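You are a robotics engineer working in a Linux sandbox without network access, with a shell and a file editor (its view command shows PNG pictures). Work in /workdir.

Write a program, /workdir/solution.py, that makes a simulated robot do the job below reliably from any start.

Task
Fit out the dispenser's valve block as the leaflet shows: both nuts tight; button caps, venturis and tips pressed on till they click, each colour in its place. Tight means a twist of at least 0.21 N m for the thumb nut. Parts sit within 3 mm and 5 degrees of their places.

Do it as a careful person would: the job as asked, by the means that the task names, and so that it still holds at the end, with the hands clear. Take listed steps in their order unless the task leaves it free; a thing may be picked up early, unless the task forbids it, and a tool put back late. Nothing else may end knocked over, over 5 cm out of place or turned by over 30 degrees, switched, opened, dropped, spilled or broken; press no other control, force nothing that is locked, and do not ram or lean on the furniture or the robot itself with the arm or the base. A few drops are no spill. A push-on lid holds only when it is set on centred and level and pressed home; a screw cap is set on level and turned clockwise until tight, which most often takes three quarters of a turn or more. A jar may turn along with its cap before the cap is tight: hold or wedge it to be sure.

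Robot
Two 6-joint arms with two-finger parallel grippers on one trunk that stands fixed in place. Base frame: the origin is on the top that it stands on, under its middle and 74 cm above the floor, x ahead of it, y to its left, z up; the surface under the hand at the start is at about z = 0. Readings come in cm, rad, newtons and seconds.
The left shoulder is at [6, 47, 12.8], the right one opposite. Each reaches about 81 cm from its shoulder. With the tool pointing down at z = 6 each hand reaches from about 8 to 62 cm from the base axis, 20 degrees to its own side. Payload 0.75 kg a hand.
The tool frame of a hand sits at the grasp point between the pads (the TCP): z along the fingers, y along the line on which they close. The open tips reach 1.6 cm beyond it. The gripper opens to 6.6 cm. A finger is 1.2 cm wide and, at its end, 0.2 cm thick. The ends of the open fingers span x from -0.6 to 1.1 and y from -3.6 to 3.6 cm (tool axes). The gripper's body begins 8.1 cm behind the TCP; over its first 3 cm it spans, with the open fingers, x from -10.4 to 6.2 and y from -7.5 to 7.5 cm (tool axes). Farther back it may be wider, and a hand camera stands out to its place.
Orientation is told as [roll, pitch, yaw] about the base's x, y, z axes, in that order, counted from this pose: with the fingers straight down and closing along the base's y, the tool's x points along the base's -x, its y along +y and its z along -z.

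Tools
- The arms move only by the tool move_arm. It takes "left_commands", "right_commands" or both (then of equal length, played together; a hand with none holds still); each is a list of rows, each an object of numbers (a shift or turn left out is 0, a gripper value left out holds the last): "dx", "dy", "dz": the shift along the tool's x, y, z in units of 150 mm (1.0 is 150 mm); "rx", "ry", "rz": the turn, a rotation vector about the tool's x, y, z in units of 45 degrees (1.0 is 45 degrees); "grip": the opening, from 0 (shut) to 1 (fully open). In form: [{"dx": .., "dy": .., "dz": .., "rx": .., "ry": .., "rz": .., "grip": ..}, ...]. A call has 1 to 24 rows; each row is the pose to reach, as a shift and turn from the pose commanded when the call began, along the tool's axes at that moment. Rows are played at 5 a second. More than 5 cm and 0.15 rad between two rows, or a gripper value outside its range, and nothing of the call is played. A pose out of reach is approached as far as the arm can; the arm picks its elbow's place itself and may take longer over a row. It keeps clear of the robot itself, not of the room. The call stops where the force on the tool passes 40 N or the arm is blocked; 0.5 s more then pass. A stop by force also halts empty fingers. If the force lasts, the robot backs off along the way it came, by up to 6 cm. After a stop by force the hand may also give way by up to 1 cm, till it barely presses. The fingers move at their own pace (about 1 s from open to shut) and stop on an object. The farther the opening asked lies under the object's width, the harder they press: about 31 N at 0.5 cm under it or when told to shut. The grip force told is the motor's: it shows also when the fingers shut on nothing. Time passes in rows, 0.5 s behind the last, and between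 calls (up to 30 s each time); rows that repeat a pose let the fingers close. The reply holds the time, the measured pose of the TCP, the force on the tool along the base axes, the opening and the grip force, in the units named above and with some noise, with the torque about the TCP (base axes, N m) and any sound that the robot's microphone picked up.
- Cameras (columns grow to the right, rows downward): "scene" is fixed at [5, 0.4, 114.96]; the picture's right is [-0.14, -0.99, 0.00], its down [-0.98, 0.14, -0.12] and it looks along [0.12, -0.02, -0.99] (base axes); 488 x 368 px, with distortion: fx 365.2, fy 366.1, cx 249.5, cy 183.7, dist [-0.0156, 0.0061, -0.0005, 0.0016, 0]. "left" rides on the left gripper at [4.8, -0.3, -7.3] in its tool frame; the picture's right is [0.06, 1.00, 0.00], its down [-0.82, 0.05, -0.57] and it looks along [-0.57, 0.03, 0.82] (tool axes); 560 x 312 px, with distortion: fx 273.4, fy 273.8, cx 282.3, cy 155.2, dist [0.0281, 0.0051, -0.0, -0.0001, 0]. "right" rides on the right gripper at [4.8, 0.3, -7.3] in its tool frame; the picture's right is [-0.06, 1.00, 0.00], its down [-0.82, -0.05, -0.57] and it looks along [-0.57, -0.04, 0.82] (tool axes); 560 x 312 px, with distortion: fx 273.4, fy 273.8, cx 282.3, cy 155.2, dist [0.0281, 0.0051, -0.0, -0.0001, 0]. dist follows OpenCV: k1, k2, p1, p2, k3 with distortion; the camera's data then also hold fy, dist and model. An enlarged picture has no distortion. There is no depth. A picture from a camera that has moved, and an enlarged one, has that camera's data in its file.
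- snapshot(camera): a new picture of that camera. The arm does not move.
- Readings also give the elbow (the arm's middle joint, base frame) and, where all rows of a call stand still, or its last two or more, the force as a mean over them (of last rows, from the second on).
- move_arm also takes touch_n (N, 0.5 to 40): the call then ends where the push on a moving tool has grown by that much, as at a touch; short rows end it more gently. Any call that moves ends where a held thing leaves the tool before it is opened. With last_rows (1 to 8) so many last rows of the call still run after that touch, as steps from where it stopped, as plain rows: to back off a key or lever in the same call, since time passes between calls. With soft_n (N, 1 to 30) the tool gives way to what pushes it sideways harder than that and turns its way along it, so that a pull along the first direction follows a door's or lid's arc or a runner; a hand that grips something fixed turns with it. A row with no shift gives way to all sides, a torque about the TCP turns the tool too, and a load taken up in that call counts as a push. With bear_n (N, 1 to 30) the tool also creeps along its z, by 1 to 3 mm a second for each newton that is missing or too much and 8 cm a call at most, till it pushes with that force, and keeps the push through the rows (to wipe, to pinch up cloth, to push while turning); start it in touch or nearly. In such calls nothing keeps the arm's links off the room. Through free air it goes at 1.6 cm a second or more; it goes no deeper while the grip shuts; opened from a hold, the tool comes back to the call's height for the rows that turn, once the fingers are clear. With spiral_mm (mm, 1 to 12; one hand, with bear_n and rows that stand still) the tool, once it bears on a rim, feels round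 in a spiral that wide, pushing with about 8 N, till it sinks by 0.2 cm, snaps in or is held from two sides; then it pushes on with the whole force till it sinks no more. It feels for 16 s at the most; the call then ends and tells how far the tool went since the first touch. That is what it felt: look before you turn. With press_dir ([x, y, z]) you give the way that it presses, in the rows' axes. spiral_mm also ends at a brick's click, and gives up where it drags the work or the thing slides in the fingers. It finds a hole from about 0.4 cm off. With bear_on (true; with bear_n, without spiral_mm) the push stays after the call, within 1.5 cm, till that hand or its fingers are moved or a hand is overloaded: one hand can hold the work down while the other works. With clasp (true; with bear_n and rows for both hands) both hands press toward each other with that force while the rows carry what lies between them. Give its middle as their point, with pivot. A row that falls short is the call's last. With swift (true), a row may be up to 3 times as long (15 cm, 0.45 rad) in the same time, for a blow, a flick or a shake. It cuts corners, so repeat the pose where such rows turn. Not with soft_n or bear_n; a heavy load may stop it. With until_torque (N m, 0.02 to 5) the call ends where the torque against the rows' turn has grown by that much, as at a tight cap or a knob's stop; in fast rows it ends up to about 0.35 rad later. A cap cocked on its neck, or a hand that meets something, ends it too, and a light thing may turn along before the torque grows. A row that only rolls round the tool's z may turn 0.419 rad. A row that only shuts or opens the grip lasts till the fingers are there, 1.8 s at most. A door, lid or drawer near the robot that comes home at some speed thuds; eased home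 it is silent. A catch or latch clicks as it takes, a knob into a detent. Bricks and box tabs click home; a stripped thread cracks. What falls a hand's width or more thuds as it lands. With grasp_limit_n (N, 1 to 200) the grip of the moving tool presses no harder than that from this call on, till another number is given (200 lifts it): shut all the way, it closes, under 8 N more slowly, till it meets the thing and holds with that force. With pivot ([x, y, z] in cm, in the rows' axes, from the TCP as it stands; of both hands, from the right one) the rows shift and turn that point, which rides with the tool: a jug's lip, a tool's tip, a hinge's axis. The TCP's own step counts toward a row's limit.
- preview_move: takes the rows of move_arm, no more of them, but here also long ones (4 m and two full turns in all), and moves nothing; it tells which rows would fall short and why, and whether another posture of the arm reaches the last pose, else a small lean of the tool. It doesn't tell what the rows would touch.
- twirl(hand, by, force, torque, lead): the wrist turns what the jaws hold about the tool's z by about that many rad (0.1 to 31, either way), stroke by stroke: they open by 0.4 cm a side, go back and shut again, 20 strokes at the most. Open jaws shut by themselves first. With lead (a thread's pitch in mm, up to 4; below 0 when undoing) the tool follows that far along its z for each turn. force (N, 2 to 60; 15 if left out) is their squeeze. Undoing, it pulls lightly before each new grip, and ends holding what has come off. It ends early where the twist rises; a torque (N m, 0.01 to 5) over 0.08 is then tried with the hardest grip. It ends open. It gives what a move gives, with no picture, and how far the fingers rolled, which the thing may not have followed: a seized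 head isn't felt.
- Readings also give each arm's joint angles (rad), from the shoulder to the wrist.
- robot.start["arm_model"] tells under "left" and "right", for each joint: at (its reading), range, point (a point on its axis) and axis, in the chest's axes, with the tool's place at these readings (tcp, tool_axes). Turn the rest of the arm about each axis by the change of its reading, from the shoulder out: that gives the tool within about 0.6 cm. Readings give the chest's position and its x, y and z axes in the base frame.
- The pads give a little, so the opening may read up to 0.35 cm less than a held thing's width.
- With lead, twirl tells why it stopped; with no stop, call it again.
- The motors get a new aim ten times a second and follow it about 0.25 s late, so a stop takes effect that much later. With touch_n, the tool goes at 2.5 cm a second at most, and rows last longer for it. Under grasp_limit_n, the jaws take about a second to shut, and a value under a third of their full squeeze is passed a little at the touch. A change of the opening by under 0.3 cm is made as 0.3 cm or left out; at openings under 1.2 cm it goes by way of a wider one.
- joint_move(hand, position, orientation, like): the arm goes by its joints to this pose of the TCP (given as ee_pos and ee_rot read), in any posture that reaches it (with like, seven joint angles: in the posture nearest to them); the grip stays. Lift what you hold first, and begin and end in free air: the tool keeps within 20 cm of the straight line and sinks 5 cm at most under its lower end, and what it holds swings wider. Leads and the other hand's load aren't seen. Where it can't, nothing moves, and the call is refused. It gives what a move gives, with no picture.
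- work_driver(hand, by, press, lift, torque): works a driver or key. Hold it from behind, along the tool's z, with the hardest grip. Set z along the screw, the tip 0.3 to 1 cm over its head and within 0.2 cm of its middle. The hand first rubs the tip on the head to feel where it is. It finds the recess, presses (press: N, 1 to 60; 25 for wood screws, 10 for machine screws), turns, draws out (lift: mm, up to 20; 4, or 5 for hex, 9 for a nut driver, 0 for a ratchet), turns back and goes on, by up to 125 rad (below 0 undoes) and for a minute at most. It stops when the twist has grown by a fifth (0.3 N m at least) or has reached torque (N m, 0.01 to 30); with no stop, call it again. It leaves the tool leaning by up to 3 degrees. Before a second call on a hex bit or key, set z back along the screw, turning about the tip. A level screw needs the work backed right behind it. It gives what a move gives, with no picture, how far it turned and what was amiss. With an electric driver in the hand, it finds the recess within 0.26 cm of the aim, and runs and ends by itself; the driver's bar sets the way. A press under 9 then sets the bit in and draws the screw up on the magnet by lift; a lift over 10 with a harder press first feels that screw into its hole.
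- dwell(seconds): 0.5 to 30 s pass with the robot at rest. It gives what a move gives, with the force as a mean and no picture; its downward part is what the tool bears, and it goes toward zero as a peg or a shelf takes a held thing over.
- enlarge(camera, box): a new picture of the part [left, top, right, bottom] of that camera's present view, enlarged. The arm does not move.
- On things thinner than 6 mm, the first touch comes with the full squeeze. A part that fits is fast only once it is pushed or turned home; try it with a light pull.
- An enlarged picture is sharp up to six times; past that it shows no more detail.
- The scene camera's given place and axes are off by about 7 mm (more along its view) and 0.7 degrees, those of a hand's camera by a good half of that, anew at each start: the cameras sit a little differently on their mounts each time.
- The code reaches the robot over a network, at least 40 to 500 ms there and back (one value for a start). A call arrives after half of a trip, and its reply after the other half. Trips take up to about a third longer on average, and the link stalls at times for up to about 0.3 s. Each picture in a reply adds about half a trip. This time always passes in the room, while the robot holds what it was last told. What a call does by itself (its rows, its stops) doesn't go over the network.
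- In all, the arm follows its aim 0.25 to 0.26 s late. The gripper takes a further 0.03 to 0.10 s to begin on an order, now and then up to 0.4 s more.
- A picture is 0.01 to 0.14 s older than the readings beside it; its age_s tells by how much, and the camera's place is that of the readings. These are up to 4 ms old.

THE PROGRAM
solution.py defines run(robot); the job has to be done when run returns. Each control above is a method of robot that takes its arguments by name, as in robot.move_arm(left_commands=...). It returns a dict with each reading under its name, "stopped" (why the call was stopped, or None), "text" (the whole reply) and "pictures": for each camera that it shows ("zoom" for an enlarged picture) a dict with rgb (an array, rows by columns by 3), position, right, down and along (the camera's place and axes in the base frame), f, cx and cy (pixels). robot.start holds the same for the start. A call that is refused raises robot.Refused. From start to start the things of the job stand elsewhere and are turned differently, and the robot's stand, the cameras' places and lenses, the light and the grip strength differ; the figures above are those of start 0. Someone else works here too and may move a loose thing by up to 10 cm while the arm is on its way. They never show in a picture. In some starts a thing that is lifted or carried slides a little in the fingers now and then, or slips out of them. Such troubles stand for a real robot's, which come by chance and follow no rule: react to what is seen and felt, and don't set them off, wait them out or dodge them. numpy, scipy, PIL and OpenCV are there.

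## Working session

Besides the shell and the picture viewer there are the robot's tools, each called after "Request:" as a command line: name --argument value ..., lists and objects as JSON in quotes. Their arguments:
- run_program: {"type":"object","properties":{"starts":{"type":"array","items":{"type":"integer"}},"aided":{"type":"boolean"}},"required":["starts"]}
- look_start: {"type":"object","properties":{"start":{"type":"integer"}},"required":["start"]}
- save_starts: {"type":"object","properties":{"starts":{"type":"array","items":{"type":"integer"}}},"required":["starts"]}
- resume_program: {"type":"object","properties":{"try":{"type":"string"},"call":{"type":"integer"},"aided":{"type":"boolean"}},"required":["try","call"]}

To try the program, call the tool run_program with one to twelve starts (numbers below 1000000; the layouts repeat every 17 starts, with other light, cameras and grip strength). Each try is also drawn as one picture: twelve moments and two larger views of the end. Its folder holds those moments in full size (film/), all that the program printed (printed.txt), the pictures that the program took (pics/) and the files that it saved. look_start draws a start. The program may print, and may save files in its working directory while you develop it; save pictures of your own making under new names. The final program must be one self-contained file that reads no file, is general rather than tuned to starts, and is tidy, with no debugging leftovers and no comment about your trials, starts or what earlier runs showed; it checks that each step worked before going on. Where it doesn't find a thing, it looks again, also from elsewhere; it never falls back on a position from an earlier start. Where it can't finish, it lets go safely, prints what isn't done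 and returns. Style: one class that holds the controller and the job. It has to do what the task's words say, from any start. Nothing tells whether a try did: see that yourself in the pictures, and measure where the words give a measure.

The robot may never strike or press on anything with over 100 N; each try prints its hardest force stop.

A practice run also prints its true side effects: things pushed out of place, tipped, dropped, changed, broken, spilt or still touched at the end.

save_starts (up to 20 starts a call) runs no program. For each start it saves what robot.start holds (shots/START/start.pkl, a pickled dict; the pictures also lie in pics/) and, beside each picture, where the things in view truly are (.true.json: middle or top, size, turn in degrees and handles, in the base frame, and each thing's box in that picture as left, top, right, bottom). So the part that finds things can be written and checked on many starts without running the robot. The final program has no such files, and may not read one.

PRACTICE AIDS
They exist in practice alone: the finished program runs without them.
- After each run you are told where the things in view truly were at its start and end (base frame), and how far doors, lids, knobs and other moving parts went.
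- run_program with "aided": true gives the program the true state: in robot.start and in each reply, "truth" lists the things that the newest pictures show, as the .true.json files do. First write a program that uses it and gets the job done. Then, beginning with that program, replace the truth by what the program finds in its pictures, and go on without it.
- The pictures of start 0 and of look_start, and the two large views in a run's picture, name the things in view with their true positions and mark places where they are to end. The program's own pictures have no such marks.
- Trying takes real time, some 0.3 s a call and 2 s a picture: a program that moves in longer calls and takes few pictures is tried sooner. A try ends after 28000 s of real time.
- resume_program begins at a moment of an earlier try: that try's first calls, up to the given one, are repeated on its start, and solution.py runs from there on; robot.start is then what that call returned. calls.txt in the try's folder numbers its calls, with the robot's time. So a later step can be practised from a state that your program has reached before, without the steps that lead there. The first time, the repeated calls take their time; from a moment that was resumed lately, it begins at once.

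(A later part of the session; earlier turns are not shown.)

```bash
cd /workdir && cat dev/parts/20_motion.py dev/parts/30_see.py
```

```text
class Fitter:
    """The controller and the job."""

    def __init__(self, robot):
        self.robot = robot
        self.reply = robot.start
        self.offset = {hand: np.zeros(6) for hand in SIDE}
        self.given = {hand: self.given_mount(hand) for hand in SIDE}
        self.mount = dict(self.given)
        self.lens = {hand: {'f': picture['f'], 'centre': (picture['cx'], picture['cy'])}
                     for hand, picture in robot.start['pictures'].items()}
        self.held = {hand: None for hand in SIDE}
        self.tried = {hand: [] for hand in SIDE}
        self.aim, self.adrift = {}, set()
        for hand in SIDE:
            self.lose_aim(hand)
        self.sightings, self.greys = [], {hand: [] for hand in SIDE}
        self.block = self.rests = self.leaflet = None
        self.boards, self.parts, self.done, self.clicked = [], [], set(), False

    # ---------------------------------------------------------------- readings

    def call(self, name, **arguments):
        """Use a control, keep its readings and listen for a part that clicks home or pops off again.
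        A refusal counts as a stop."""
        try:
            reply = getattr(self.robot, name)(**arguments)
        except self.robot.Refused as refusal:
            reply = {'stopped': f'refused: {refusal}', 'text': ''}
        self.reply = {**self.reply, **reply}
        snap, pop = (reply.get('text', '').rfind(sound) for sound in ('snap', 'pop'))
        self.clicked = self.clicked if snap == pop else snap > pop
        return self.reply

    def read_pose(self, hand):
        frame = pose(self.reply[hand + '_ee_pos'])
        turn = Rotation.from_euler('xyz', self.reply[hand + '_ee_rot'])
        frame[:3, :3] = turn.as_matrix() @ FINGERS_DOWN
        return frame

    def given_mount(self, hand):
        picture = self.reply['pictures'][hand]
        axes = np.transpose([picture[axis] for axis in ('right', 'down', 'along')])
        camera = pose(picture['position'], Rotation.from_matrix(axes).as_rotvec())
        return inverse(self.read_pose(hand)) @ camera

    def joints(self, hand):
        """The true joint angles."""
        return backward(hand, self.read_pose(hand)) + self.offset[hand]

    def tool(self, hand):
        """The true pose of the tool."""
        return forward(hand, self.joints(hand))

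    def width(self, hand):
        return self.reply[hand + '_width']

    # ---------------------------------------------------------------- room to move

    def those(self, state, kind=None):
        return [part for part in self.parts if part.state == state and kind in (None, part.kind)]

    def scenery(self):
        """What stands on the bench, other than the boards and the loose parts."""
        out = list(ROBOT)
        if self.block is not None:
            out += [crate(self.block, corners) for corners in (BLOCK_BODY, *BLOCK_LUGS)]
            for x, y, profile in BLOCK_POSTS:
                out += drums(self.block @ pose((x, y, 0)), profile)
        if self.leaflet is not None:
            out += [crate(self.leaflet @ spin(1, LEAFLET_LEAN), EASEL)]
        if self.rests is not None:
            out += [crate(self.rests, corners) for corners in RESTS]
        return out + bodies(self.those('seated'))

    def obstacles(self, without=None):
        """Everything that a hand may not touch; until the bench is known, a wide berth."""
        out = self.scenery() + [crate(frame, BOARD_BODY) for frame in self.boards]
        out += bodies(part for part in self.those('loose') if part is not without)
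        if self.leaflet is not None:
            out += [crate(self.leaflet @ spin(1, LEAFLET_LEAN), EASEL_BERTH)]
        if self.block is not None:
            wall = BENCH[0] if self.leaflet is not None else 26
            out += [crate(self.block, ((wall, -90, -5), (wall + 30, 90, 90)))]
        if not self.parts:
            out += [crate(pose(), ((-10, -70, 0), (70, 70, 6)))]
        return out

    @staticmethod
    def room(tools, width, solids, load=np.zeros((0, 3)), most=3.0):
        """For each tool pose, the least gap between the hand with its load and anything else."""
        points, extra = hand_points(width)
        points, extra = apply(tools, np.vstack([points, load])), np.r_[extra, np.zeros(len(load))]
        return np.minimum((np.minimum(gaps(points, solids, most + 0.5), points[..., 2]) - extra).min(-1), most)

    @staticmethod
    def own_room(hand, tools, width):
        """About how far the hand is from where the arm would refuse it for its own base."""
        points = apply(tools, [(0, width / 2, -1.7), (0, -width / 2, -1.7), (0, 0, -11.2), (-5.6, 0, -17.4)])
        away = np.hypot(norm(points[..., :2] - SHOULDER[hand][:2]), np.maximum(points[..., 2] - 3.5, 0))
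        return (away - (13.8, 13.8, 18.2, 19.5)).min(-1)

    def strain(self, hand, tools, width=OPEN, berth=2.3):
        """How awkward each tool pose is for the arm: infinite where it can't be taken with this berth
        to its base.  Poses that were tried in vain count as awkward."""
        joints, near = backward(hand, tools), self.own_room(hand, tools, width)
        spare = np.minimum(joints - JOINT_LOW, JOINT_HIGH - joints)
        cost = 4 * (np.maximum(0.25 - spare, 0) ** 2).sum(-1) + 0.4 * np.maximum(3 - near, 0) ** 2
        for tried in self.tried[hand]:
            cost += 2 * np.exp(-(norm((tools - tried)[..., :3, 3]) / 3) ** 2
                               - ((tools - tried)[..., :3, :3] ** 2).sum((-1, -2)) / 0.3)
        return np.where((spare.min(-1) > 0) & (near > berth), cost, np.inf)

    # ---------------------------------------------------------------- moving

    def lose_aim(self, hand):
        """The arm's commanded pose is no longer known: guess it from where the arm hangs."""
        self.aim[hand] = forward(hand, self.at_rest(hand, self.joints(hand)))
        self.adrift.add(hand)

    def regain_aim(self, hand):
        """Lift the hand clear and give the arm its aim in full, for the rows that follow."""
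        start, tool = self.joints(hand), self.tool(hand)
        clear = np.clip(self.raised(hand, start, tool[2, 3] + 1.5), JOINT_LOW, JOINT_HIGH)
        self.follow(hand, self.timed(hand, [start, clear], 0.6), False)
        aim = self.aim[hand]
        turn = Rotation.from_matrix(aim[:3, :3] @ FINGERS_DOWN).as_euler('xyz')
        if not self.call('joint_move', hand=hand, position=aim[:3, 3].tolist(), orientation=turn.tolist(),
                         like=np.insert(backward(hand, aim), 2, 0).tolist())['stopped']:
            self.adrift.discard(hand)

    def play(self, hand, commands, openings=()):
        """Send joint commands as rows, with openings of the fingers by row; False if the arm was
        stopped or fell short."""
        aims, grips, openings = [self.aim[hand]], {}, dict(openings)
        for index, aim in enumerate(forward(hand, commands)):
            if index in openings:
                grips[len(aims)] = {'grip': min(openings[index] / OPEN, 1.0)}
            step = twist(inverse(aims[-1]) @ aim)
            aims += list(between(aims[-1], aim, int(max(norm(step[:3]) / 4.7, norm(step[3:]) / 0.14)) + 2)[1:])
        for first in range(1, len(aims), 24):
            batch = np.array(aims[first:first + 24])
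            steps = twist(inverse(self.aim[hand]) @ batch) / ([15] * 3 + [np.pi / 4] * 3)
            rows = [dict(zip(('dx', 'dy', 'dz', 'rx', 'ry', 'rz'), step), **grips.get(index, {}))
                    for index, step in enumerate(steps.tolist(), first)]
            self.call('move_arm', **{hand + '_commands': rows})
            self.aim[hand] = batch[-1]
            if self.reply['stopped'] or 'short by' in self.reply['text']:
                self.lose_aim(hand)
                return False
        return True

    def grip(self, hand, opening):
        self.call('move_arm', **{hand + '_commands': [{'grip': min(opening / OPEN, 1.0)}]})

    def roll(self, hand, angle, count, sink=0.0, **options):
        """Turn the tool about its z in so many rows; True if the turn was ended by the torque asked for."""
        rows = [{'rz': share * angle * 4 / np.pi, 'dz': share * sink / 15}
                for share in np.linspace(0, 1, count + 1)[1:].tolist()]
        stopped = self.call('move_arm', **{hand + '_commands': rows}, **options)['stopped']
        pivot = pose(options.get('pivot', (0, 0, 0)))
        self.aim[hand] = self.aim[hand] @ pivot @ pose((0, 0, sink), (0, 0, angle)) @ inverse(pivot)
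        if stopped or 'short by' in self.reply['text']:
            self.lose_aim(hand)
        return 'torque grew' in (stopped or '')

    def at_rest(self, hand, joints):
        """The commands under which the joints hang at these true angles."""
        return joints - self.offset[hand] - SAG * weight(hand, joints)

    def follow(self, hand, path, exact=True, openings=()):
        """Run through true joint angles, one set a row, leading the joints by their sag and
        friction; at the end the lead for the friction is taken back, so that they don't creep."""
        path = np.array(path)
        load, rest = weight(hand, path), self.at_rest(hand, path)
        way = np.diff(path, axis=0, prepend=[self.joints(hand)])
        for k in range(1, len(way)):
            way[k] = np.where(np.abs(way[k]) < 5e-4, way[k] + way[k - 1], way[k])
        lead = rest + np.clip(way / 2.5e-3, -1, 1) * (FRICTION + LOAD_FRICTION * np.abs(load))
        return self.play(hand, np.vstack([lead] + [lead[-1]] * 2 * exact + [rest[-1]]), openings)

    def timed(self, hand, corners, pace=1.0):
        """Rows along straight lines between joint angles, easing in and out."""
        fine = np.vstack([np.linspace(a, b, 25)[:-1] for a, b in zip(corners, corners[1:])]
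                         + [corners[-1]])
        tools = forward(hand, fine)
        steps = twist(inverse(tools[:-1]) @ tools[1:])
        need = np.maximum(norm(steps[:, :3]) / 3.4, norm(steps[:, 3:]) / 0.115) / pace
        done = np.r_[0, np.cumsum(need + 1e-9)]
        count = int(np.ceil(done[-1] + 1))
        speed = np.minimum(np.minimum(np.arange(count), np.arange(count)[::-1]) + 0.5, 1)
        marks = np.cumsum(speed) / speed.sum() * done[-1]
        return np.stack([np.interp(marks, done, column) for column in fine.T], 1)

    def glide(self, hand, tool, pace=0.3, exact=True):
        """Go straight to a tool pose near by."""
        return self.follow(hand, self.timed(hand, backward(hand, between(self.tool(hand), tool, 5)), pace), exact)

    def miss(self, hand, tool, points):
        """How far these points of the tool are from where a tool pose has them; height counts less."""
        return norm((apply(self.tool(hand), points) - apply(tool, points)) * (1, 1, 0.25)).max()

    def nudge(self, hand, tool, points, within):
        """Correct the arm till these points of the tool are where a tool pose has them.  Rows count from
        a commanded pose that is never told, so the reckoned one is drawn toward how the arm hangs."""
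        for _ in range(7):
            if self.miss(hand, tool, points) < within:
                break
            drift = twist(inverse(self.aim[hand]) @ forward(hand, self.at_rest(hand, self.joints(hand))))
            self.aim[hand] = self.aim[hand] @ pose(0.3 * drift[:3].clip(-0.3, 0.3), 0.15 * drift[3:].clip(-0.006, 0.006))
            if not self.follow(hand, [backward(hand, tool)]):
                break

    def raised(self, hand, joints, height):
        """The same tool pose, lifted till its lowest point is that high, as far as the arm can."""
        tool = forward(hand, joints)
        lowest = apply(tool, np.vstack([self.carried(hand), hand_points(OPEN)[0]]))[:, 2].min()
        tool = lifted(tool, max(height - lowest, 0))
        for _ in range(30):
            out = backward(hand, tool)
            if out[2] > min(joints[2], 0.6) - 1e-6:
                break
            inward = (SHOULDER[hand] - tool[:3, 3] + HAND * tool[:3, 2]) * (1, 1, 0)
            tool = pose(0.3 * inward / norm(inward)) @ tool
        return np.clip(out, np.minimum(JOINT_LOW, joints), np.maximum(JOINT_HIGH, joints))

    def carried(self, hand):
        """Points on what the hand holds, in the tool frame."""
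        part = self.held[hand]
        return np.zeros((0, 3)) if part is None else apply(part.in_hand, skin(part.kind))

    def route(self, hand, goal, opening):
        """The lowest of a few ways up, across and down that keeps clear of everything, if need be
        with the arm drawn in on the way; None if all of them would touch something."""
        start, solids, load = self.joints(hand), self.obstacles(), self.carried(hand)
        widths, best = (self.width(hand), max(self.width(hand), opening), opening), (-np.inf, None)
        drawn_in = backward(hand, PARK[hand])[1:5]
        for tucks, height in itertools.product(((), (0,), (1,), (0, 1)), (0, 5, 8, 11, 13, 16, 20, 25)):
            ends = [self.raised(hand, joints, height) for joints in (start, goal)]
            across = [ends[0], *(np.r_[ends[k][0], drawn_in, ends[k][5]] for k in tucks), ends[1]]
            legs = [forward(hand, path) for path in (np.linspace(start, ends[0], 8), np.vstack(np.linspace(
                across[:-1], across[1:], 50)), np.linspace(ends[1], goal, 8))]
            up, over, down = (np.minimum(self.room(leg, width, solids, load), self.own_room(hand, leg, width) + 0.5)
                              for leg, width in zip(legs, widths))
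            close = not tucks and norm(ends[0] - ends[1]) < 0.15
            wanted = np.clip(min(up[0], down[-1]) - 0.1, 0.3, 2.0) if close else 2.0
            spare = min(over.min() - wanted, up.min() - min(up[0], 2.0) + 0.3, down.min() - min(down[-1], 2.0) + 0.3)
            if spare - 0.1 * len(tucks) > best[0] and over.min() > 0.3 and down.min() > min(down[-1] - 0.1, 0):
                best = spare - 0.1 * len(tucks), [start, *across, goal]
                if spare >= 0:
                    break
        return best[1]

    def travel(self, hand, tool, exact=False, opening=None):
        """Go to a tool pose through free air, setting the fingers on the way; False if it isn't reached."""
        if hand in self.adrift:
            self.regain_aim(hand)
        corners = self.route(hand, backward(hand, tool), opening or self.width(hand))
        if corners:
            path, openings = self.timed(hand, corners), {}
            if opening and abs(opening - self.width(hand)) > 0.1:
                up, over = (norm(path - corners[k]).argmin() for k in (1, -2))
                wait = max(int(abs(opening - self.width(hand)) + 1) - (over - up), 0)
                path, openings = np.insert(path, [over] * wait, path[over], 0), {up: opening}
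            if self.follow(hand, path, exact, openings) and norm((self.tool(hand) - tool)[:3, 3]) < 2:
                return True
        self.tried[hand].append(tool)
        return False

    def vantage(self, hand, point, distance, slant=0.0, bearing=None, lengthwise=None, past=()):
< truncated lines 271-324 >
...     corners = apply(shot.tool, finger(shot.width, side, np.array([1.63, -4.0, -4.8])))
            hull = cv2.convexHull(project(shot, corners).round().astype(np.int32))
            cv2.fillPoly(mask, [hull], 0)
            cv2.polylines(mask, [hull], True, 0, int(shot.f / 60) + 3)
        return mask > 0

    @staticmethod
    def edges(shot, form, frame, others=(), spacing=5):
        """The edge points of a shape that the picture should show: places, pixels and normals."""
        eye = shot.camera[:3, 3]
        local_eye = apply(inverse(frame), [eye])[0]
        local, ways = outline(form, local_eye, spacing * norm(local_eye) / shot.f)
        points = apply(frame, local)
        pixels = project(shot, points)
        seen = ((pixels > 3) & (pixels < np.subtract(PICTURE, 4))).all(1)
        seen &= apply(inverse(shot.camera), points)[:, 2] > 2
        seen[seen] = shot.free[pixels[seen, 1].astype(int), pixels[seen, 0].astype(int)]
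        for body, place in [(form, frame), *others]:
            back = inverse(place)
            seen[seen] = ~hidden(body, apply(back, points[seen]), apply(back, [eye])[0])
        along = project(shot, points[seen] + 0.01 * ways[seen] @ frame[:3, :3].T) - pixels[seen]
        normals = along[:, ::-1] * (1, -1) / (norm(along)[:, None] + 1e-12)
        return points[seen], pixels[seen], normals

    @staticmethod
    def nearest_edge(shot, pixels, normals, scale):
        """How far along each normal the likeliest edge lies, and how clear it is (0 to 1)."""
        reach = int(2 * scale) + 2
        steps = np.arange(-reach - 1, reach + 2)
        strip = 0
        for aside in (-1.5, 0, 1.5):
            at = (pixels + aside * normals[:, ::-1] * (1, -1))[:, None] + normals[:, None] * steps[:, None]
            strip = strip + cv2.remap(shot.tone, at.astype(np.float32), None, cv2.INTER_LINEAR,
                                      borderMode=cv2.BORDER_REPLICATE) / 3
        slope = norm(strip[:, 2:] - strip[:, :-2]) / (strip.mean((1, 2))[:, None] + 20)
        before, here, after, steps = slope[:, :-2], slope[:, 1:-1], slope[:, 2:], steps[2:-2]
        merit = ((here > before) & (here >= after)) * here / (here + 0.15)
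        pick = np.arange(len(slope)), (merit * np.exp(-(steps / scale) ** 2 / 2.9)).argmax(1)
        before, here, after = before[pick], here[pick], after[pick]
        offset = steps[pick[1]] + (before - after) / np.minimum(2 * (before - 2 * here + after), -1e-6)
        found = merit[pick] > 0
        return np.where(found, offset, 0), found * here ** 2 / (here ** 2 + 0.04 ** 2)

    def following(self, shots, form, frame, shifts, others=()):
        """How well the edges of a shape follow the run of those in the pictures, for each of these shifts."""
        total, count = np.zeros(len(shifts)), 12
        for shot in shots:
            points, _, normals = self.edges(shot, form, frame, others, 4)
            column, row = cell_of(project(shot, (points + shifts[:, None]).reshape(-1, 3)))
            angle = 2 * np.arctan2(normals[:, 1], normals[:, 0])
            total += shot.grain[row, column].reshape(len(shifts), 2 * len(points)) @ np.c_[np.cos(angle), np.sin(angle)].ravel()
            count += len(points)
        return total / count

    def slide(self, shots, form, frame, axes, reach, others=()):
        """A shape shifted along the x and y of `axes`, up to `reach` each, to where it best fits the pictures."""
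        shifts = grid(*reach, 0.07) @ axes[:3, :3].T
        gain = self.following(shots, form, frame, shifts, others) - 0.03 * norm(shifts)
        return pose(shifts[gain.argmax()]) @ frame

    def fit(self, shots, form, frame, spread, axes=None, scales=(5, 3.5, 2.5, 1.7, 1.2, 1), others=()):
        """Move a shape till its edges lie on those of the pictures.  `spread` tells how far it may
        shift along and turn about `axes`; the score is the share of its edges that were found."""
        axes = pose(frame[:3, 3]) if axes is None else axes
        state, prior = np.zeros(6), np.diag(1 / np.square(spread))
        result = SimpleNamespace(frame=frame, score=0.0, count=0, information=prior)
        for scale in scales:
            rows = []
            for shot in shots:
                points, pixels, normals = self.edges(shot, form, result.frame, others)
                if len(points):
                    seen = apply(inverse(shot.camera), points)
                    pull = np.c_[normals, -(normals * seen[:, :2]).sum(1) / seen[:, 2]]
                    pull = pull * shot.f / seen[:, 2:] @ shot.camera[:3, :3].T @ axes[:3, :3]
                    lever = apply(inverse(axes), points) - state[:3]
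                    rows.append(np.c_[pull, np.cross(lever, pull),
                                      np.transpose(self.nearest_edge(shot, pixels, normals, scale))])
            if sum(map(len, rows)) < 12:
                return result
            slopes, offsets, clear = np.split(np.vstack(rows), [6, 7], axis=1)
            step = np.zeros(6)
            for _ in range(6):
                misses = offsets - slopes @ step[:, None]
                weighted = slopes * clear / (1 + (2 * misses / scale) ** 2) ** 2 / scale ** 2
                information = weighted.T @ slopes + prior
                step = np.linalg.solve(information, weighted.T @ offsets[:, 0] - prior @ state)
            state = twist(pose(state[:3] + step[:3], step[3:]) @ pose(turn=state[3:]))
            result = SimpleNamespace(frame=axes @ pose(state[:3], state[3:]) @ inverse(axes) @ frame,
                                     score=np.mean(clear * (np.abs(misses) < scale)),
                                     count=len(slopes), information=information)
        return result

    @staticmethod
    def from_above(shot, image, corner, size, cell, height):
        """Lay a picture onto a level grid (rows along y, columns along x); unseen cells are 0."""
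        grid = pose((*corner, height)) @ np.diag([cell, cell, 1, 1])
        lens = np.array([[shot.f, 0, shot.centre[0]], [0, shot.f, shot.centre[1]], [0, 0, 1]])
        warp = lens @ (inverse(shot.camera) @ grid)[:3, [0, 1, 3]]
        flat = cv2.warpPerspective(np.float32(image), warp, size,
                                   flags=cv2.INTER_LINEAR | cv2.WARP_INVERSE_MAP)
        columns, rows = np.meshgrid(np.arange(size[0]), np.arange(size[1]))
        flat[warp[2, 0] * columns + warp[2, 1] * rows + warp[2, 2] < 2] = 0
        return flat

    def search(self, shots, form, guess, level, span, turns=(0,), rises=(0,)):
        """Likely poses of a large shape, up to `span` from a guess, by the run of its edges."""
        cell, half = 0.15, 150
        slack = int(span / cell)
        corner, size = guess[:2, 3] - (half + slack) * cell, (2 * (half + slack),) * 2
        field, views = 0, 0
        for shot in shots:
            free = self.from_above(shot, shot.free, corner, size, cell, level)
            free = (cv2.erode(free, np.ones((5, 5))) > 0.99)[..., None]
            field = field + grain(self.from_above(shot, shot.tone, corner, size, cell, level)) * free
            views = views + free
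        field = cv2.GaussianBlur(np.float32(field / np.maximum(views, 1)), (0, 0), 1.5)
        eye, found = shots[0].camera[:3, 3] if len(shots) == 1 else guess[:3, 3] + (0, 0, 1000), []
        for turn, rise in itertools.product(turns, rises):
            frame = lifted(guess, rise) @ spin(2, turn)
            local_eye = apply(inverse(frame), [eye])[0]
            local, ways = outline(form, local_eye, 0.4)
            seen = ~hidden(form, local, local_eye)
            flat = [eye[:2] + (points - eye)[:, :2] * (level - eye[2]) / (points - eye)[:, 2:]
                    for points in (apply(frame, local[seen] + k * ways[seen]) for k in (0, 0.01))]
            angle = 2 * np.arctan2(*(flat[1] - flat[0]).T[::-1])
            cells = np.clip(((flat[0] - guess[:2, 3]) / cell).round().astype(int) + half, 0, 2 * half - 1)
            pattern = np.zeros((2 * half, 2 * half, 2), np.float32)
            pattern[cells[:, 1], cells[:, 0]] = -np.c_[np.cos(angle), np.sin(angle)]
            match = cv2.matchTemplate(field, pattern, cv2.TM_CCORR)
            for _ in range(3):
                _, best, _, at = cv2.minMaxLoc(match)
                found.append((best, pose((*(np.array(at) - slack) * cell, 0)) @ frame))
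                cv2.circle(match, at, int(2 / cell), 0, -1)
        return [frame for _, frame in sorted(found, key=lambda item: -item[0])]

    # ---------------------------------------------------------------- calibration

    def find_block(self, shot, guess, span, turns=(0,), rises=(0,), tries=2):
        """The block's pose as this picture alone gives it."""
        guesses = self.search([shot], BLOCK, guess, BLOCK_HEIGHT + 1, span, turns, rises)[:tries]
        fits = [self.fit([shot], BLOCK, frame, (3, 3, 3, 0.1, 0.1, 0.1), scales=(6, 4, 3, 2, 1.5, 1, 1))
                for frame in guesses]
        return max(fits, key=lambda found: (found.score - 0.5) * found.count)

    def note(self, shot, found):
        """Keep a sighting of the block: its pose in the camera's frame and how sure that is."""
        lever = np.eye(6)
        lever[:3, 3:] = np.cross(np.eye(3), shot.camera[:3, 3] - found.frame[:3, 3]).T
        doubt = lever @ np.linalg.inv(found.information) @ lever.T * 2
        doubt += np.diag(np.square([0.03, 0.03, 0.03, 0.001, 0.001, 0.001]))
        self.sightings.append((shot.hand, shot.reading, inverse(found.frame) @ shot.camera,
                               np.linalg.inv(np.linalg.cholesky(doubt))))

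    def calibrate(self):
        """Joint offsets, camera mounts and the block's pose that explain all sightings best."""
        def unpack(x):
            return (pose((x[0], x[1], x[2]), (0, 0, x[3])), dict(zip(SIDE, x[4:16].reshape(2, 6))),
                    {hand: self.given[hand] @ pose(*part)
                     for hand, part in zip(SIDE, x[16:].reshape(2, 2, 3))})

        def misses(x):
            block, offset, mount = unpack(x)
            out = [(x - usual) / spread]
            for hand in {sighting[0] for sighting in self.sightings}:
                readings, seen, whiten = map(np.array, zip(*[
                    sighting[1:] for sighting in self.sightings if sighting[0] == hand]))
                seen, meant = block @ seen, forward(hand, readings + offset[hand]) @ mount[hand]
                miss = np.c_[(meant - seen)[:, :3, 3], twist(meant @ inverse(seen))[:, 3:]]
                miss = np.einsum('nij,nj->ni', whiten, miss)
                out.append((miss / (1 + (norm(miss)[:, None] / 6) ** 2) ** 0.25).ravel())
            return np.concatenate(out)

        usual = np.r_[self.block[:2, 3], BLOCK_HEIGHT, twist(self.block)[5], np.zeros(24)]
        spread = np.r_[50, 50, 0.1, 1, [0.012, 0.012, 0.012, 0.04, 0.04, 0.04] * 2,
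                       [0.4, 0.4, 0.4, 0.007, 0.007, 0.007] * 2]
        self.block, self.offset, self.mount = unpack(least_squares(misses, usual, x_scale=spread).x)

    def sight_block(self, hand, view, guess, *search, least=0.65):
        """Look for the block from a tool pose, and learn from what shows."""
        if view is None or not self.travel(hand, view.tool, exact=True):
            return None
        shot = self.shoot(hand)
        found = self.find_block(shot, guess, *search)
        return (shot, found) if found.score > least and found.count > 200 else None

    def locate_block(self):
        """Look over the middle of the table till the block shows."""
        for hand, place in (('right', (26, 0)), ('right', (18, -6)), ('left', (24, 8)),
                            ('right', (34, -10)), ('left', (34, 12))):
            self.make_way(hand)
            view = self.vantage(hand, np.array([*place, 4.0]), 32, lengthwise=(0, 1, 0))
            seen = self.sight_block(hand, view, pose((*place, BLOCK_HEIGHT)), 18,
                                    np.arange(-0.42, 0.43, 0.06), (-1.2, 0, 1.2), 8)
            if seen:
                self.block = pose((*seen[1].frame[:2, 3], BLOCK_HEIGHT), (0, 0, twist(seen[1].frame)[5]))
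                return True
        return False

    def learn(self, hand):
        """Look at the block from many sides, to learn where it is and how this arm truly stands."""
        side, count = SIDE[hand], 0
        self.make_way(hand)
        views = ((0, 31, 0, None), (0, 33, 0.2, 0), (4, 22, 0.25, -0.4), (6, 19, 0.3, -1), (6, 17, 0.4, -2),
                 (2, 18, 0.7, -1.4), (-4, 19, 0.6, -1.3), (8, 17, 0.7, -0.3), (9, 17, 0.4, 0.7),
                 (9, 18, 0.3, 2.0), (10, 17, 0.5, 3.1), (9, 15, 0.05, 0.5))
        for along, distance, slant, bearing in views:
            if count and distance > 30:
                continue
            point = apply(self.block, [(-2, along * side, 1)])[0]
            view = self.vantage(hand, point, distance, slant, bearing and bearing * side,
                                None if count else self.block[:3, 1])
            search = (((9, (-0.06, 0, 0.06), (-1.2, 0, 1.2), 8), (3, (-0.05, 0, 0.05), (-0.7, 0.7), 3), (2,))
                      [min(count, 1) + (count > 4)])
            seen = self.sight_block(hand, view, self.block, *search)
            if seen:
                self.note(*seen)
                self.calibrate()
                self.balance(self.develop(seen[0]))
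                count += 1
        return count >= 6

    def sweep(self, hand, cells, distance, slant):
        """Pictures from above that between them show these points of the table."""
        shots, left = [], np.ones(len(cells), bool)
        near = norm(cells[:, None] - cells[None]) < distance / 2.9
        while left.any():
            self.make_way(hand)
            way = norm(cells - self.tool(hand)[:3, 3])
            best = np.argmax(np.where(left, (near & left).sum(1) - 0.25 * way, -np.inf))
            view = self.vantage(hand, cells[near[best] & left].mean(0), distance, slant)
            left[best] = False
            if view and self.travel(hand, view.tool, True, OPEN):
                shots.append(self.shoot(hand))
                left &= ~self.shows(shots[-1], cells)
            else:
                left &= ~near[best]
        return shots

    def shows(self, shot, points):
        """Which of these points lie well inside a picture, seen steeply and past the block."""
        eye = shot.camera[:3, 3]
        inside = cv2.erode(shot.free.astype(np.uint8), np.ones((31, 31)), borderValue=0)
        column, row = cell_of(project(shot, points))
        steep = norm((points - eye)[:, :2]) < 1.0 * eye[2]
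        local = apply(inverse(self.block), np.vstack([points, eye]))
        return (inside[row, column] > 0) & steep & ~hidden(BLOCK, local[:-1], local[-1])

    def make_way(self, hand):
        """Take the other arm to its own side."""
        other = OTHER[hand]
        if norm(self.tool(other)[:3, 3] - PARK[other][:3, 3]) > 3:
            self.travel(other, PARK[other])
```

```bash
cd /workdir && cat dev/parts/45_close.py
```

```text
    # ---------------------------------------------------------------- looking closely

    def occluders(self, without=None):
        """The shapes that may hide something, each with its pose."""
        parts = [part for part in self.those('seated') + self.those('loose') if part is not without]
        return ([(BLOCK, self.block)] + [(BOARD, frame) for frame in self.boards]
                + [(FORMS[part.kind], part.frame) for part in parts])

    def close_ups(self, hand, part, frame):
        """A whole picture and, of a small part, an enlarged one."""
        shots = [self.shoot(hand)]
        return shots if part.kind == 'plate' else shots + [self.zoom(hand, middle(part.kind, frame), 1.7)]

    @staticmethod
    def pixels(shot, length):
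        """About how many pixels a length on the table takes up."""
        return int(length * shot.f / shot.camera[2, 3])

    def settle(self, shots, part, frame):
        """Refine the pose of a part that rests on something.  Far from the block, heights show a little
        off: `frame` is the pose as it shows, `rested` that pose at the height that was given."""
        form, others = FORMS[part.kind], self.occluders(part)
        start = self.slide(shots, form, frame, pose(), (0.84, 0.84), others)
        found = self.fit(shots, form, start, (0.5, 0.5, 0.22, 0.01, 0.01, 0.2), pose(middle(part.kind, start)),
                         (5, 4, 3, 2, 1.5, 1.5), others)
        sunk = (middle(part.kind, frame) - middle(part.kind, found.frame))[2]
        found.rested, found.score = lifted(found.frame, sunk), found.score * (abs(sunk) < 0.65)
        return found

    @staticmethod
    def wrong_way_round(shot, frame):
        """Whether the end of a cap that faces the camera belies its pose: only one end has a bore."""
        eye = apply(inverse(frame), [shot.camera[:3, 3]])[0]
        end = LENGTH['cap'] * (eye[2] > 0)
        if abs(eye[2] - end) < 0.35 * norm(eye - (0, 0, end)):
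            return False
        tones = [np.median(shot.tone[tuple(cell_of(project(shot, apply(frame, circle(r, end))))[::-1])].max(1))
                 for r in (0.22, 0.7)]
        return (tones[0] < 0.8 * tones[1]) == (end > 0)

    def guesses(self, shot, part):
        """Poses from which to look for a part: as it is thought to be, and as else it might rest."""
        frames, found = [part.frame], []
        if part.kind != 'plate' and not on_block(part):
            found = self.explain(shot, part, project(shot, [centre_of(part)])[0], self.pixels(shot, 0.8))
        for merit, frame in sorted(found, key=lambda item: -item[0]):
            if merit > 0.7 * max(item[0] for item in found) and len(frames) < 4 and not any(
                    abs(frame[:3, 2] @ other[:3, 2]) > 0.9
                    and norm(middle(part.kind, frame) - middle(part.kind, other)) < 0.5 for other in frames):
                frames.append(frame)
        frames += [flipped(part.kind, frame, shot.camera[:3, 3]) for frame in frames]
        return [turned(part.kind, frame, angle) for frame in frames if likelihood(part.kind, frame)
                for angle in ((0, 0.15, -0.15) if lies(frame) else (0, 0.26, -0.26) if part.kind == 'nut' else (0,))]

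    def identify(self, shots, part, least=0.68):
        """Refine the pose of a loose part, whichever way it rests; False if it doesn't show there."""
        def judge(guess):
            found = self.settle(shots, part, guess)
            sound = (found.count > 25 and likelihood(part.kind, guess)
                     and gaps(apply(found.rested, skin(part.kind)), boards).min() > -0.5)
            found.merit = found.score * self.marked(shots[0], part.kind, found.frame) if sound else 0
            return found

        boards, eye = [crate(frame, BOARD_BODY) for frame in self.boards], shots[0].camera[:3, 3]
        best = max(map(judge, self.guesses(shots[0], part)), key=lambda found: found.merit)
        best, other = sorted((best, judge(flipped(part.kind, best.rested, eye))), key=lambda found: -found.merit)
        if not best.merit or best.score < least:
            return False
        part.frame = (other if part.kind == 'cap' and self.wrong_way_round(shots[-1], best.frame) else best).rested
        for double in self.rivals(part):
            double.state = 'gone' if double.colour == part.colour else 'loose'
        return True

    def rivals(self, part):
        """The other loose parts that are thought to lie where this one does."""
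        return [other for other in self.those('loose')
                if other is not part and gaps(centre_of(part), bodies([other])) < 0.6 * RADIUS[part.kind]]

    def revise(self, shots):
        """Bring what is known of the small loose parts into line with new pictures."""
        for part in self.those('loose'):
            votes = [self.match(shot, part, part.frame, self.pixels(shot, 0.8)) for shot in shots
                     if part.kind != 'plate' and not on_block(part) and self.shows(shot, [centre_of(part)])[0]]
            frame, part.agreement, _ = max((vote for vote in votes if vote[2] > 0.7), key=lambda vote: vote[1],
                                           default=(part.frame, np.inf, 0))
            if part.agreement < 0.35:
                part.state = 'gone'
            elif norm((frame - part.frame)[:3, 3]) > 0.3:
                part.frame, part.examined = frame, False
        for new in self.gather(shots):
            rivals = self.rivals(new)
            if ((new.merit > 0.65 and not rivals or any(self.shows(shot, [centre_of(new)])[0] for shot in shots))
                    and all(getattr(part, 'agreement', np.inf) < new.merit - 0.05 for part in rivals)):
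                for part in rivals:
                    part.state, new.doubts = 'gone', part.doubts
                self.parts.append(new)

    def viewpoint(self, part):
        """The hand and the vantage for a close look at a part.  Caps and nuts are seen at a slant, to
        tell which way up they are; a lying cap is seen from one end."""
        point, axis = centre_of(part), part.frame[:3, 2]
        if part.kind == 'plate':
            views = [(0.1, None, part.frame[:3, 0])]
        elif part.kind == 'cap' and lies(part.frame):
            views = [(0.8, np.arctan2(way[1], way[0])) for way in (axis, -axis)]
        else:
            views = [(0.55 if part.kind in ('cap', 'nut') and not lies(part.frame) else 0.25,)]
        options, others = [], self.obstacles(part)
        for hand, farther in itertools.product(sorted(SIDE, key=lambda hand: norm(point - SHOULDER[hand])), (0, 4, 9)):
            if all(cost > 1 for cost, _, _ in options):
                distance = (27 if part.kind == 'plate' else 14) + farther
                found = [self.vantage(hand, point, distance, *view, past=others) for view in views]
                options += [(view.cost + 0.1 * farther, hand, view.tool) for view in found if view]
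        return min(options, key=lambda option: option[0], default=(0, None, None))[1:]

    def examine(self, part):
        """Look at a loose part and its neighbours from near by, each time from elsewhere.  What doesn't
        show is doubted, and where the part has gone from its place the bench round it is searched."""
        point, (hand, tool) = centre_of(part), self.viewpoint(part)
        sure, part.doubts = self.known(part.kind, part.colour), part.doubts + 1
        if hand:
            self.make_way(hand)
            if not self.travel(hand, tool, True, OPEN):
                part.doubts -= 0.7
                return
            self.tried[hand].append(tool)
            shots = self.close_ups(hand, part, part.frame)
            self.revise(shots[:1])
            if gaps(point, bodies(self.those('loose', part.kind))) > 0.3 and self.identify(shots, part, 0.8):
                part.state = 'loose'
            for near in self.those('loose'):
                away = norm((centre_of(near) - point)[:2])
                if near.state == 'gone':
                    continue
                if near.kind == part.kind and away < 1.5:
                    near.examined = self.identify(shots, near, 0.68 if part.doubts < 2 or on_block(near) else 0.6)
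                    near.doubts, near.merit = (0, max(near.merit, 0.75)) if near.examined else (part.doubts, near.merit)
                elif near.kind != 'plate' and away < 9 and self.shows(shots[0], [centre_of(near)])[0]:
                    if not near.examined and not self.identify(shots[:1], near, 0.6) and near.merit < 0.7:
                        near.state = 'gone'
        for near in self.those('loose'):
            near.state = 'gone' if near.doubts > 1 + (near.merit > 0.7) else 'loose'
        if part.state == 'gone' and part.merit > 0.65:
            self.look_for(part, point, sure)

    def known(self, kind, colour):
        """How many such parts are known for sure, of as many as the job needs."""
        return min(sum(part.state != 'gone' and part.merit > 0.65 and (part.kind, part.colour) == (kind, colour)
                       for part in self.parts), COLOURS[kind].count(colour))

    def strike_out(self, shot):
        """Set a picture right by the block, and leave only the edges that nothing known accounts for."""
        shot.camera = self.block @ inverse(self.block_here(shot)) @ shot.camera
        known, shapes = np.zeros(PICTURE[::-1], np.uint8), self.occluders()
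        for form, frame in shapes:
            _, pixels, normals = self.edges(shot, form, frame, shapes, 3)
            column, row = cell_of(pixels + np.arange(-4, 5)[:, None, None] * normals[:, ::-1] * (1, -1))
            known[row, column] = 1
        shot.grain[cv2.dilate(known, disc(2)) > 0] = 0
        return shot

    def comb(self, shots, kind):
        """The likeliest poses in which these pictures show a part on the block, on the plate or in a seat."""
        fixed, shifts, tiles, found = self.scenery(), grid(2.4, 2.4, 0.12), grid(4.7, 14.1, 4.7) - (1.8, 0, 0), []
        tops = [(tiles, stances(kind)), (tiles + (0, 0, 1.35), [(0, 0)])]
        if self.those('seated', 'plate'):
            tops += [(grid(0, 14.1, 4.7) + (STUDS[0][0], 0, STUD[1][1] + LENGTH['plate']), stances(kind))]
        for places, ways in tops:
            for place in apply(self.block, places):
                free = shifts[gaps(place + shifts + (0, 0, 0.75), fixed) > 0.5]
                frames = np.array([resting(kind, place, *way) for way in ways])
                gains = np.array([self.following(shots, FORMS[kind], frame, free) for frame in frames])
                found += [(gains[k].max(), pose(free[gains[k].argmax()]) @ frames[k])
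                          for k in (np.argsort(-gains.max(1))[:3] if len(free) else ())]
        frames = [frame for _, frame in sorted(found, key=lambda item: -item[0])[:30]]
        return frames + [lifted(self.seat(kind, place), rise) for place in self.open_places(kind) for rise in (0, 0.7)]

    def search_block(self, kind):
        """Look over the block from several sides for a part that has fallen onto it."""
        shots, part = [], new_part(kind, None, merit=0.7)
        for hand, side in SIDE.items():
            self.make_way(hand)
            for slant, bearing in ((0.45, 0), (0.45, np.pi), (0.4, -1.57), (0.05, 0)):
                point = apply(self.block, [(-2, 7 * side, 1)])[0]
                view = self.vantage(hand, point, 21, slant, bearing * side, self.block[:3, 1])
                if view and self.travel(hand, view.tool, True, OPEN):
                    shots.append(self.strike_out(self.shoot(hand)))
        best = max((self.settle(shots, part, frame) for frame in self.comb(shots, kind)),
                   key=lambda found: (found.score - 0.55) * found.count)
        if best.score > 0.62 and best.count > 60:
            part.frame = best.frame
            part.colour = max(COLOURS[kind], key=lambda colour: colour in HUES and sum(
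                self.evidence(shot, colour) is None or shot.masks[colour].T[tuple(cell_of(project(shot, [centre_of(part)])))]
                for shot in shots))
            self.parts.append(part)

    def look_for(self, part, place, wanted):
        """Search for a part that has gone, till that many of its sort are known again: round the place
        where it was, on the block, and all over the bench."""
        for search in (lambda: self.survey(place=place, radius=15), lambda: self.search_block(part.kind), self.survey):
            if self.known(part.kind, part.colour) < wanted:
                search()

    def look_in_hand(self, hand):
        """See how the held part sits between the fingers; the pictures, or None if it doesn't show.
        It is taken to sit much as before, unless it clearly fits better as having slid or turned."""
        part = self.held[hand]
        shots = self.close_ups(hand, part, self.tool(hand) @ part.in_hand)
        tool, eye, before = shots[0].tool, shots[0].camera[:3, 3], shots[0].tool @ part.in_hand
        pads = tool @ pose((PAD_X, 0, HOLDS[part.kind][1]))
        sight = pads @ spin(1, np.arctan2(*-apply(inverse(pads), [eye])[0, [0, 2]]))
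        roll = 0.3 if part.kind == 'nut' else 0.02

        def attempt(turn, reach, depth, play):
            frame = sight @ spin(1, turn) @ inverse(sight) @ before
            frame = self.slide(shots, FORMS[part.kind], frame, sight, (reach, reach / 5))
            return self.fit(shots, FORMS[part.kind], frame, (0.3, 0.1, depth, 0.02, play, roll), sight,
                            (10, 7, 5, 3.5, 2.5, 2, 1.5))

        best = attempt(0, 0.35, 0.05, 0.02)
        bar = best.score + 0.05
        for turn in (0, 0.25, -0.25, 0.5, -0.5, 0.8, -0.8, 1.1, -1.1):
            if best.score < 0.8:
                found = attempt(turn, 0.7, 0.3, 0.15)
                if found.score > bar + 0.25 * abs(turn) * (found.score < 0.8):
                    best, bar = found, found.score + 0.02
        if best.score < 0.5:
            return None
        across, _, depth = (middle(part.kind, best.frame) - middle(part.kind, before)) @ sight[:3, :3]
        slid = abs(depth) > 0.4 or abs(across) > 0.2 or part.kind == 'plate'
        ray = middle(part.kind, best.frame) - eye
        part.in_hand = inverse(tool) @ pose(-depth * ray / norm(ray) * (not slid)) @ best.frame
        return shots

    def block_here(self, shot):
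        """The block's pose as this picture shows it."""
        part = self.held[shot.hand]
        others = self.occluders()[1:] + ([(FORMS[part.kind], shot.tool @ part.in_hand)] if part else [])
        found = self.fit([shot], BLOCK, self.block, (0.2, 0.2, 0.1, 0.004, 0.004, 0.004), pose(shot.tool[:3, 3]),
                         (6, 4, 3, 2, 1.5, 1), others)
        return found.frame if found.score > 0.45 else self.block
```

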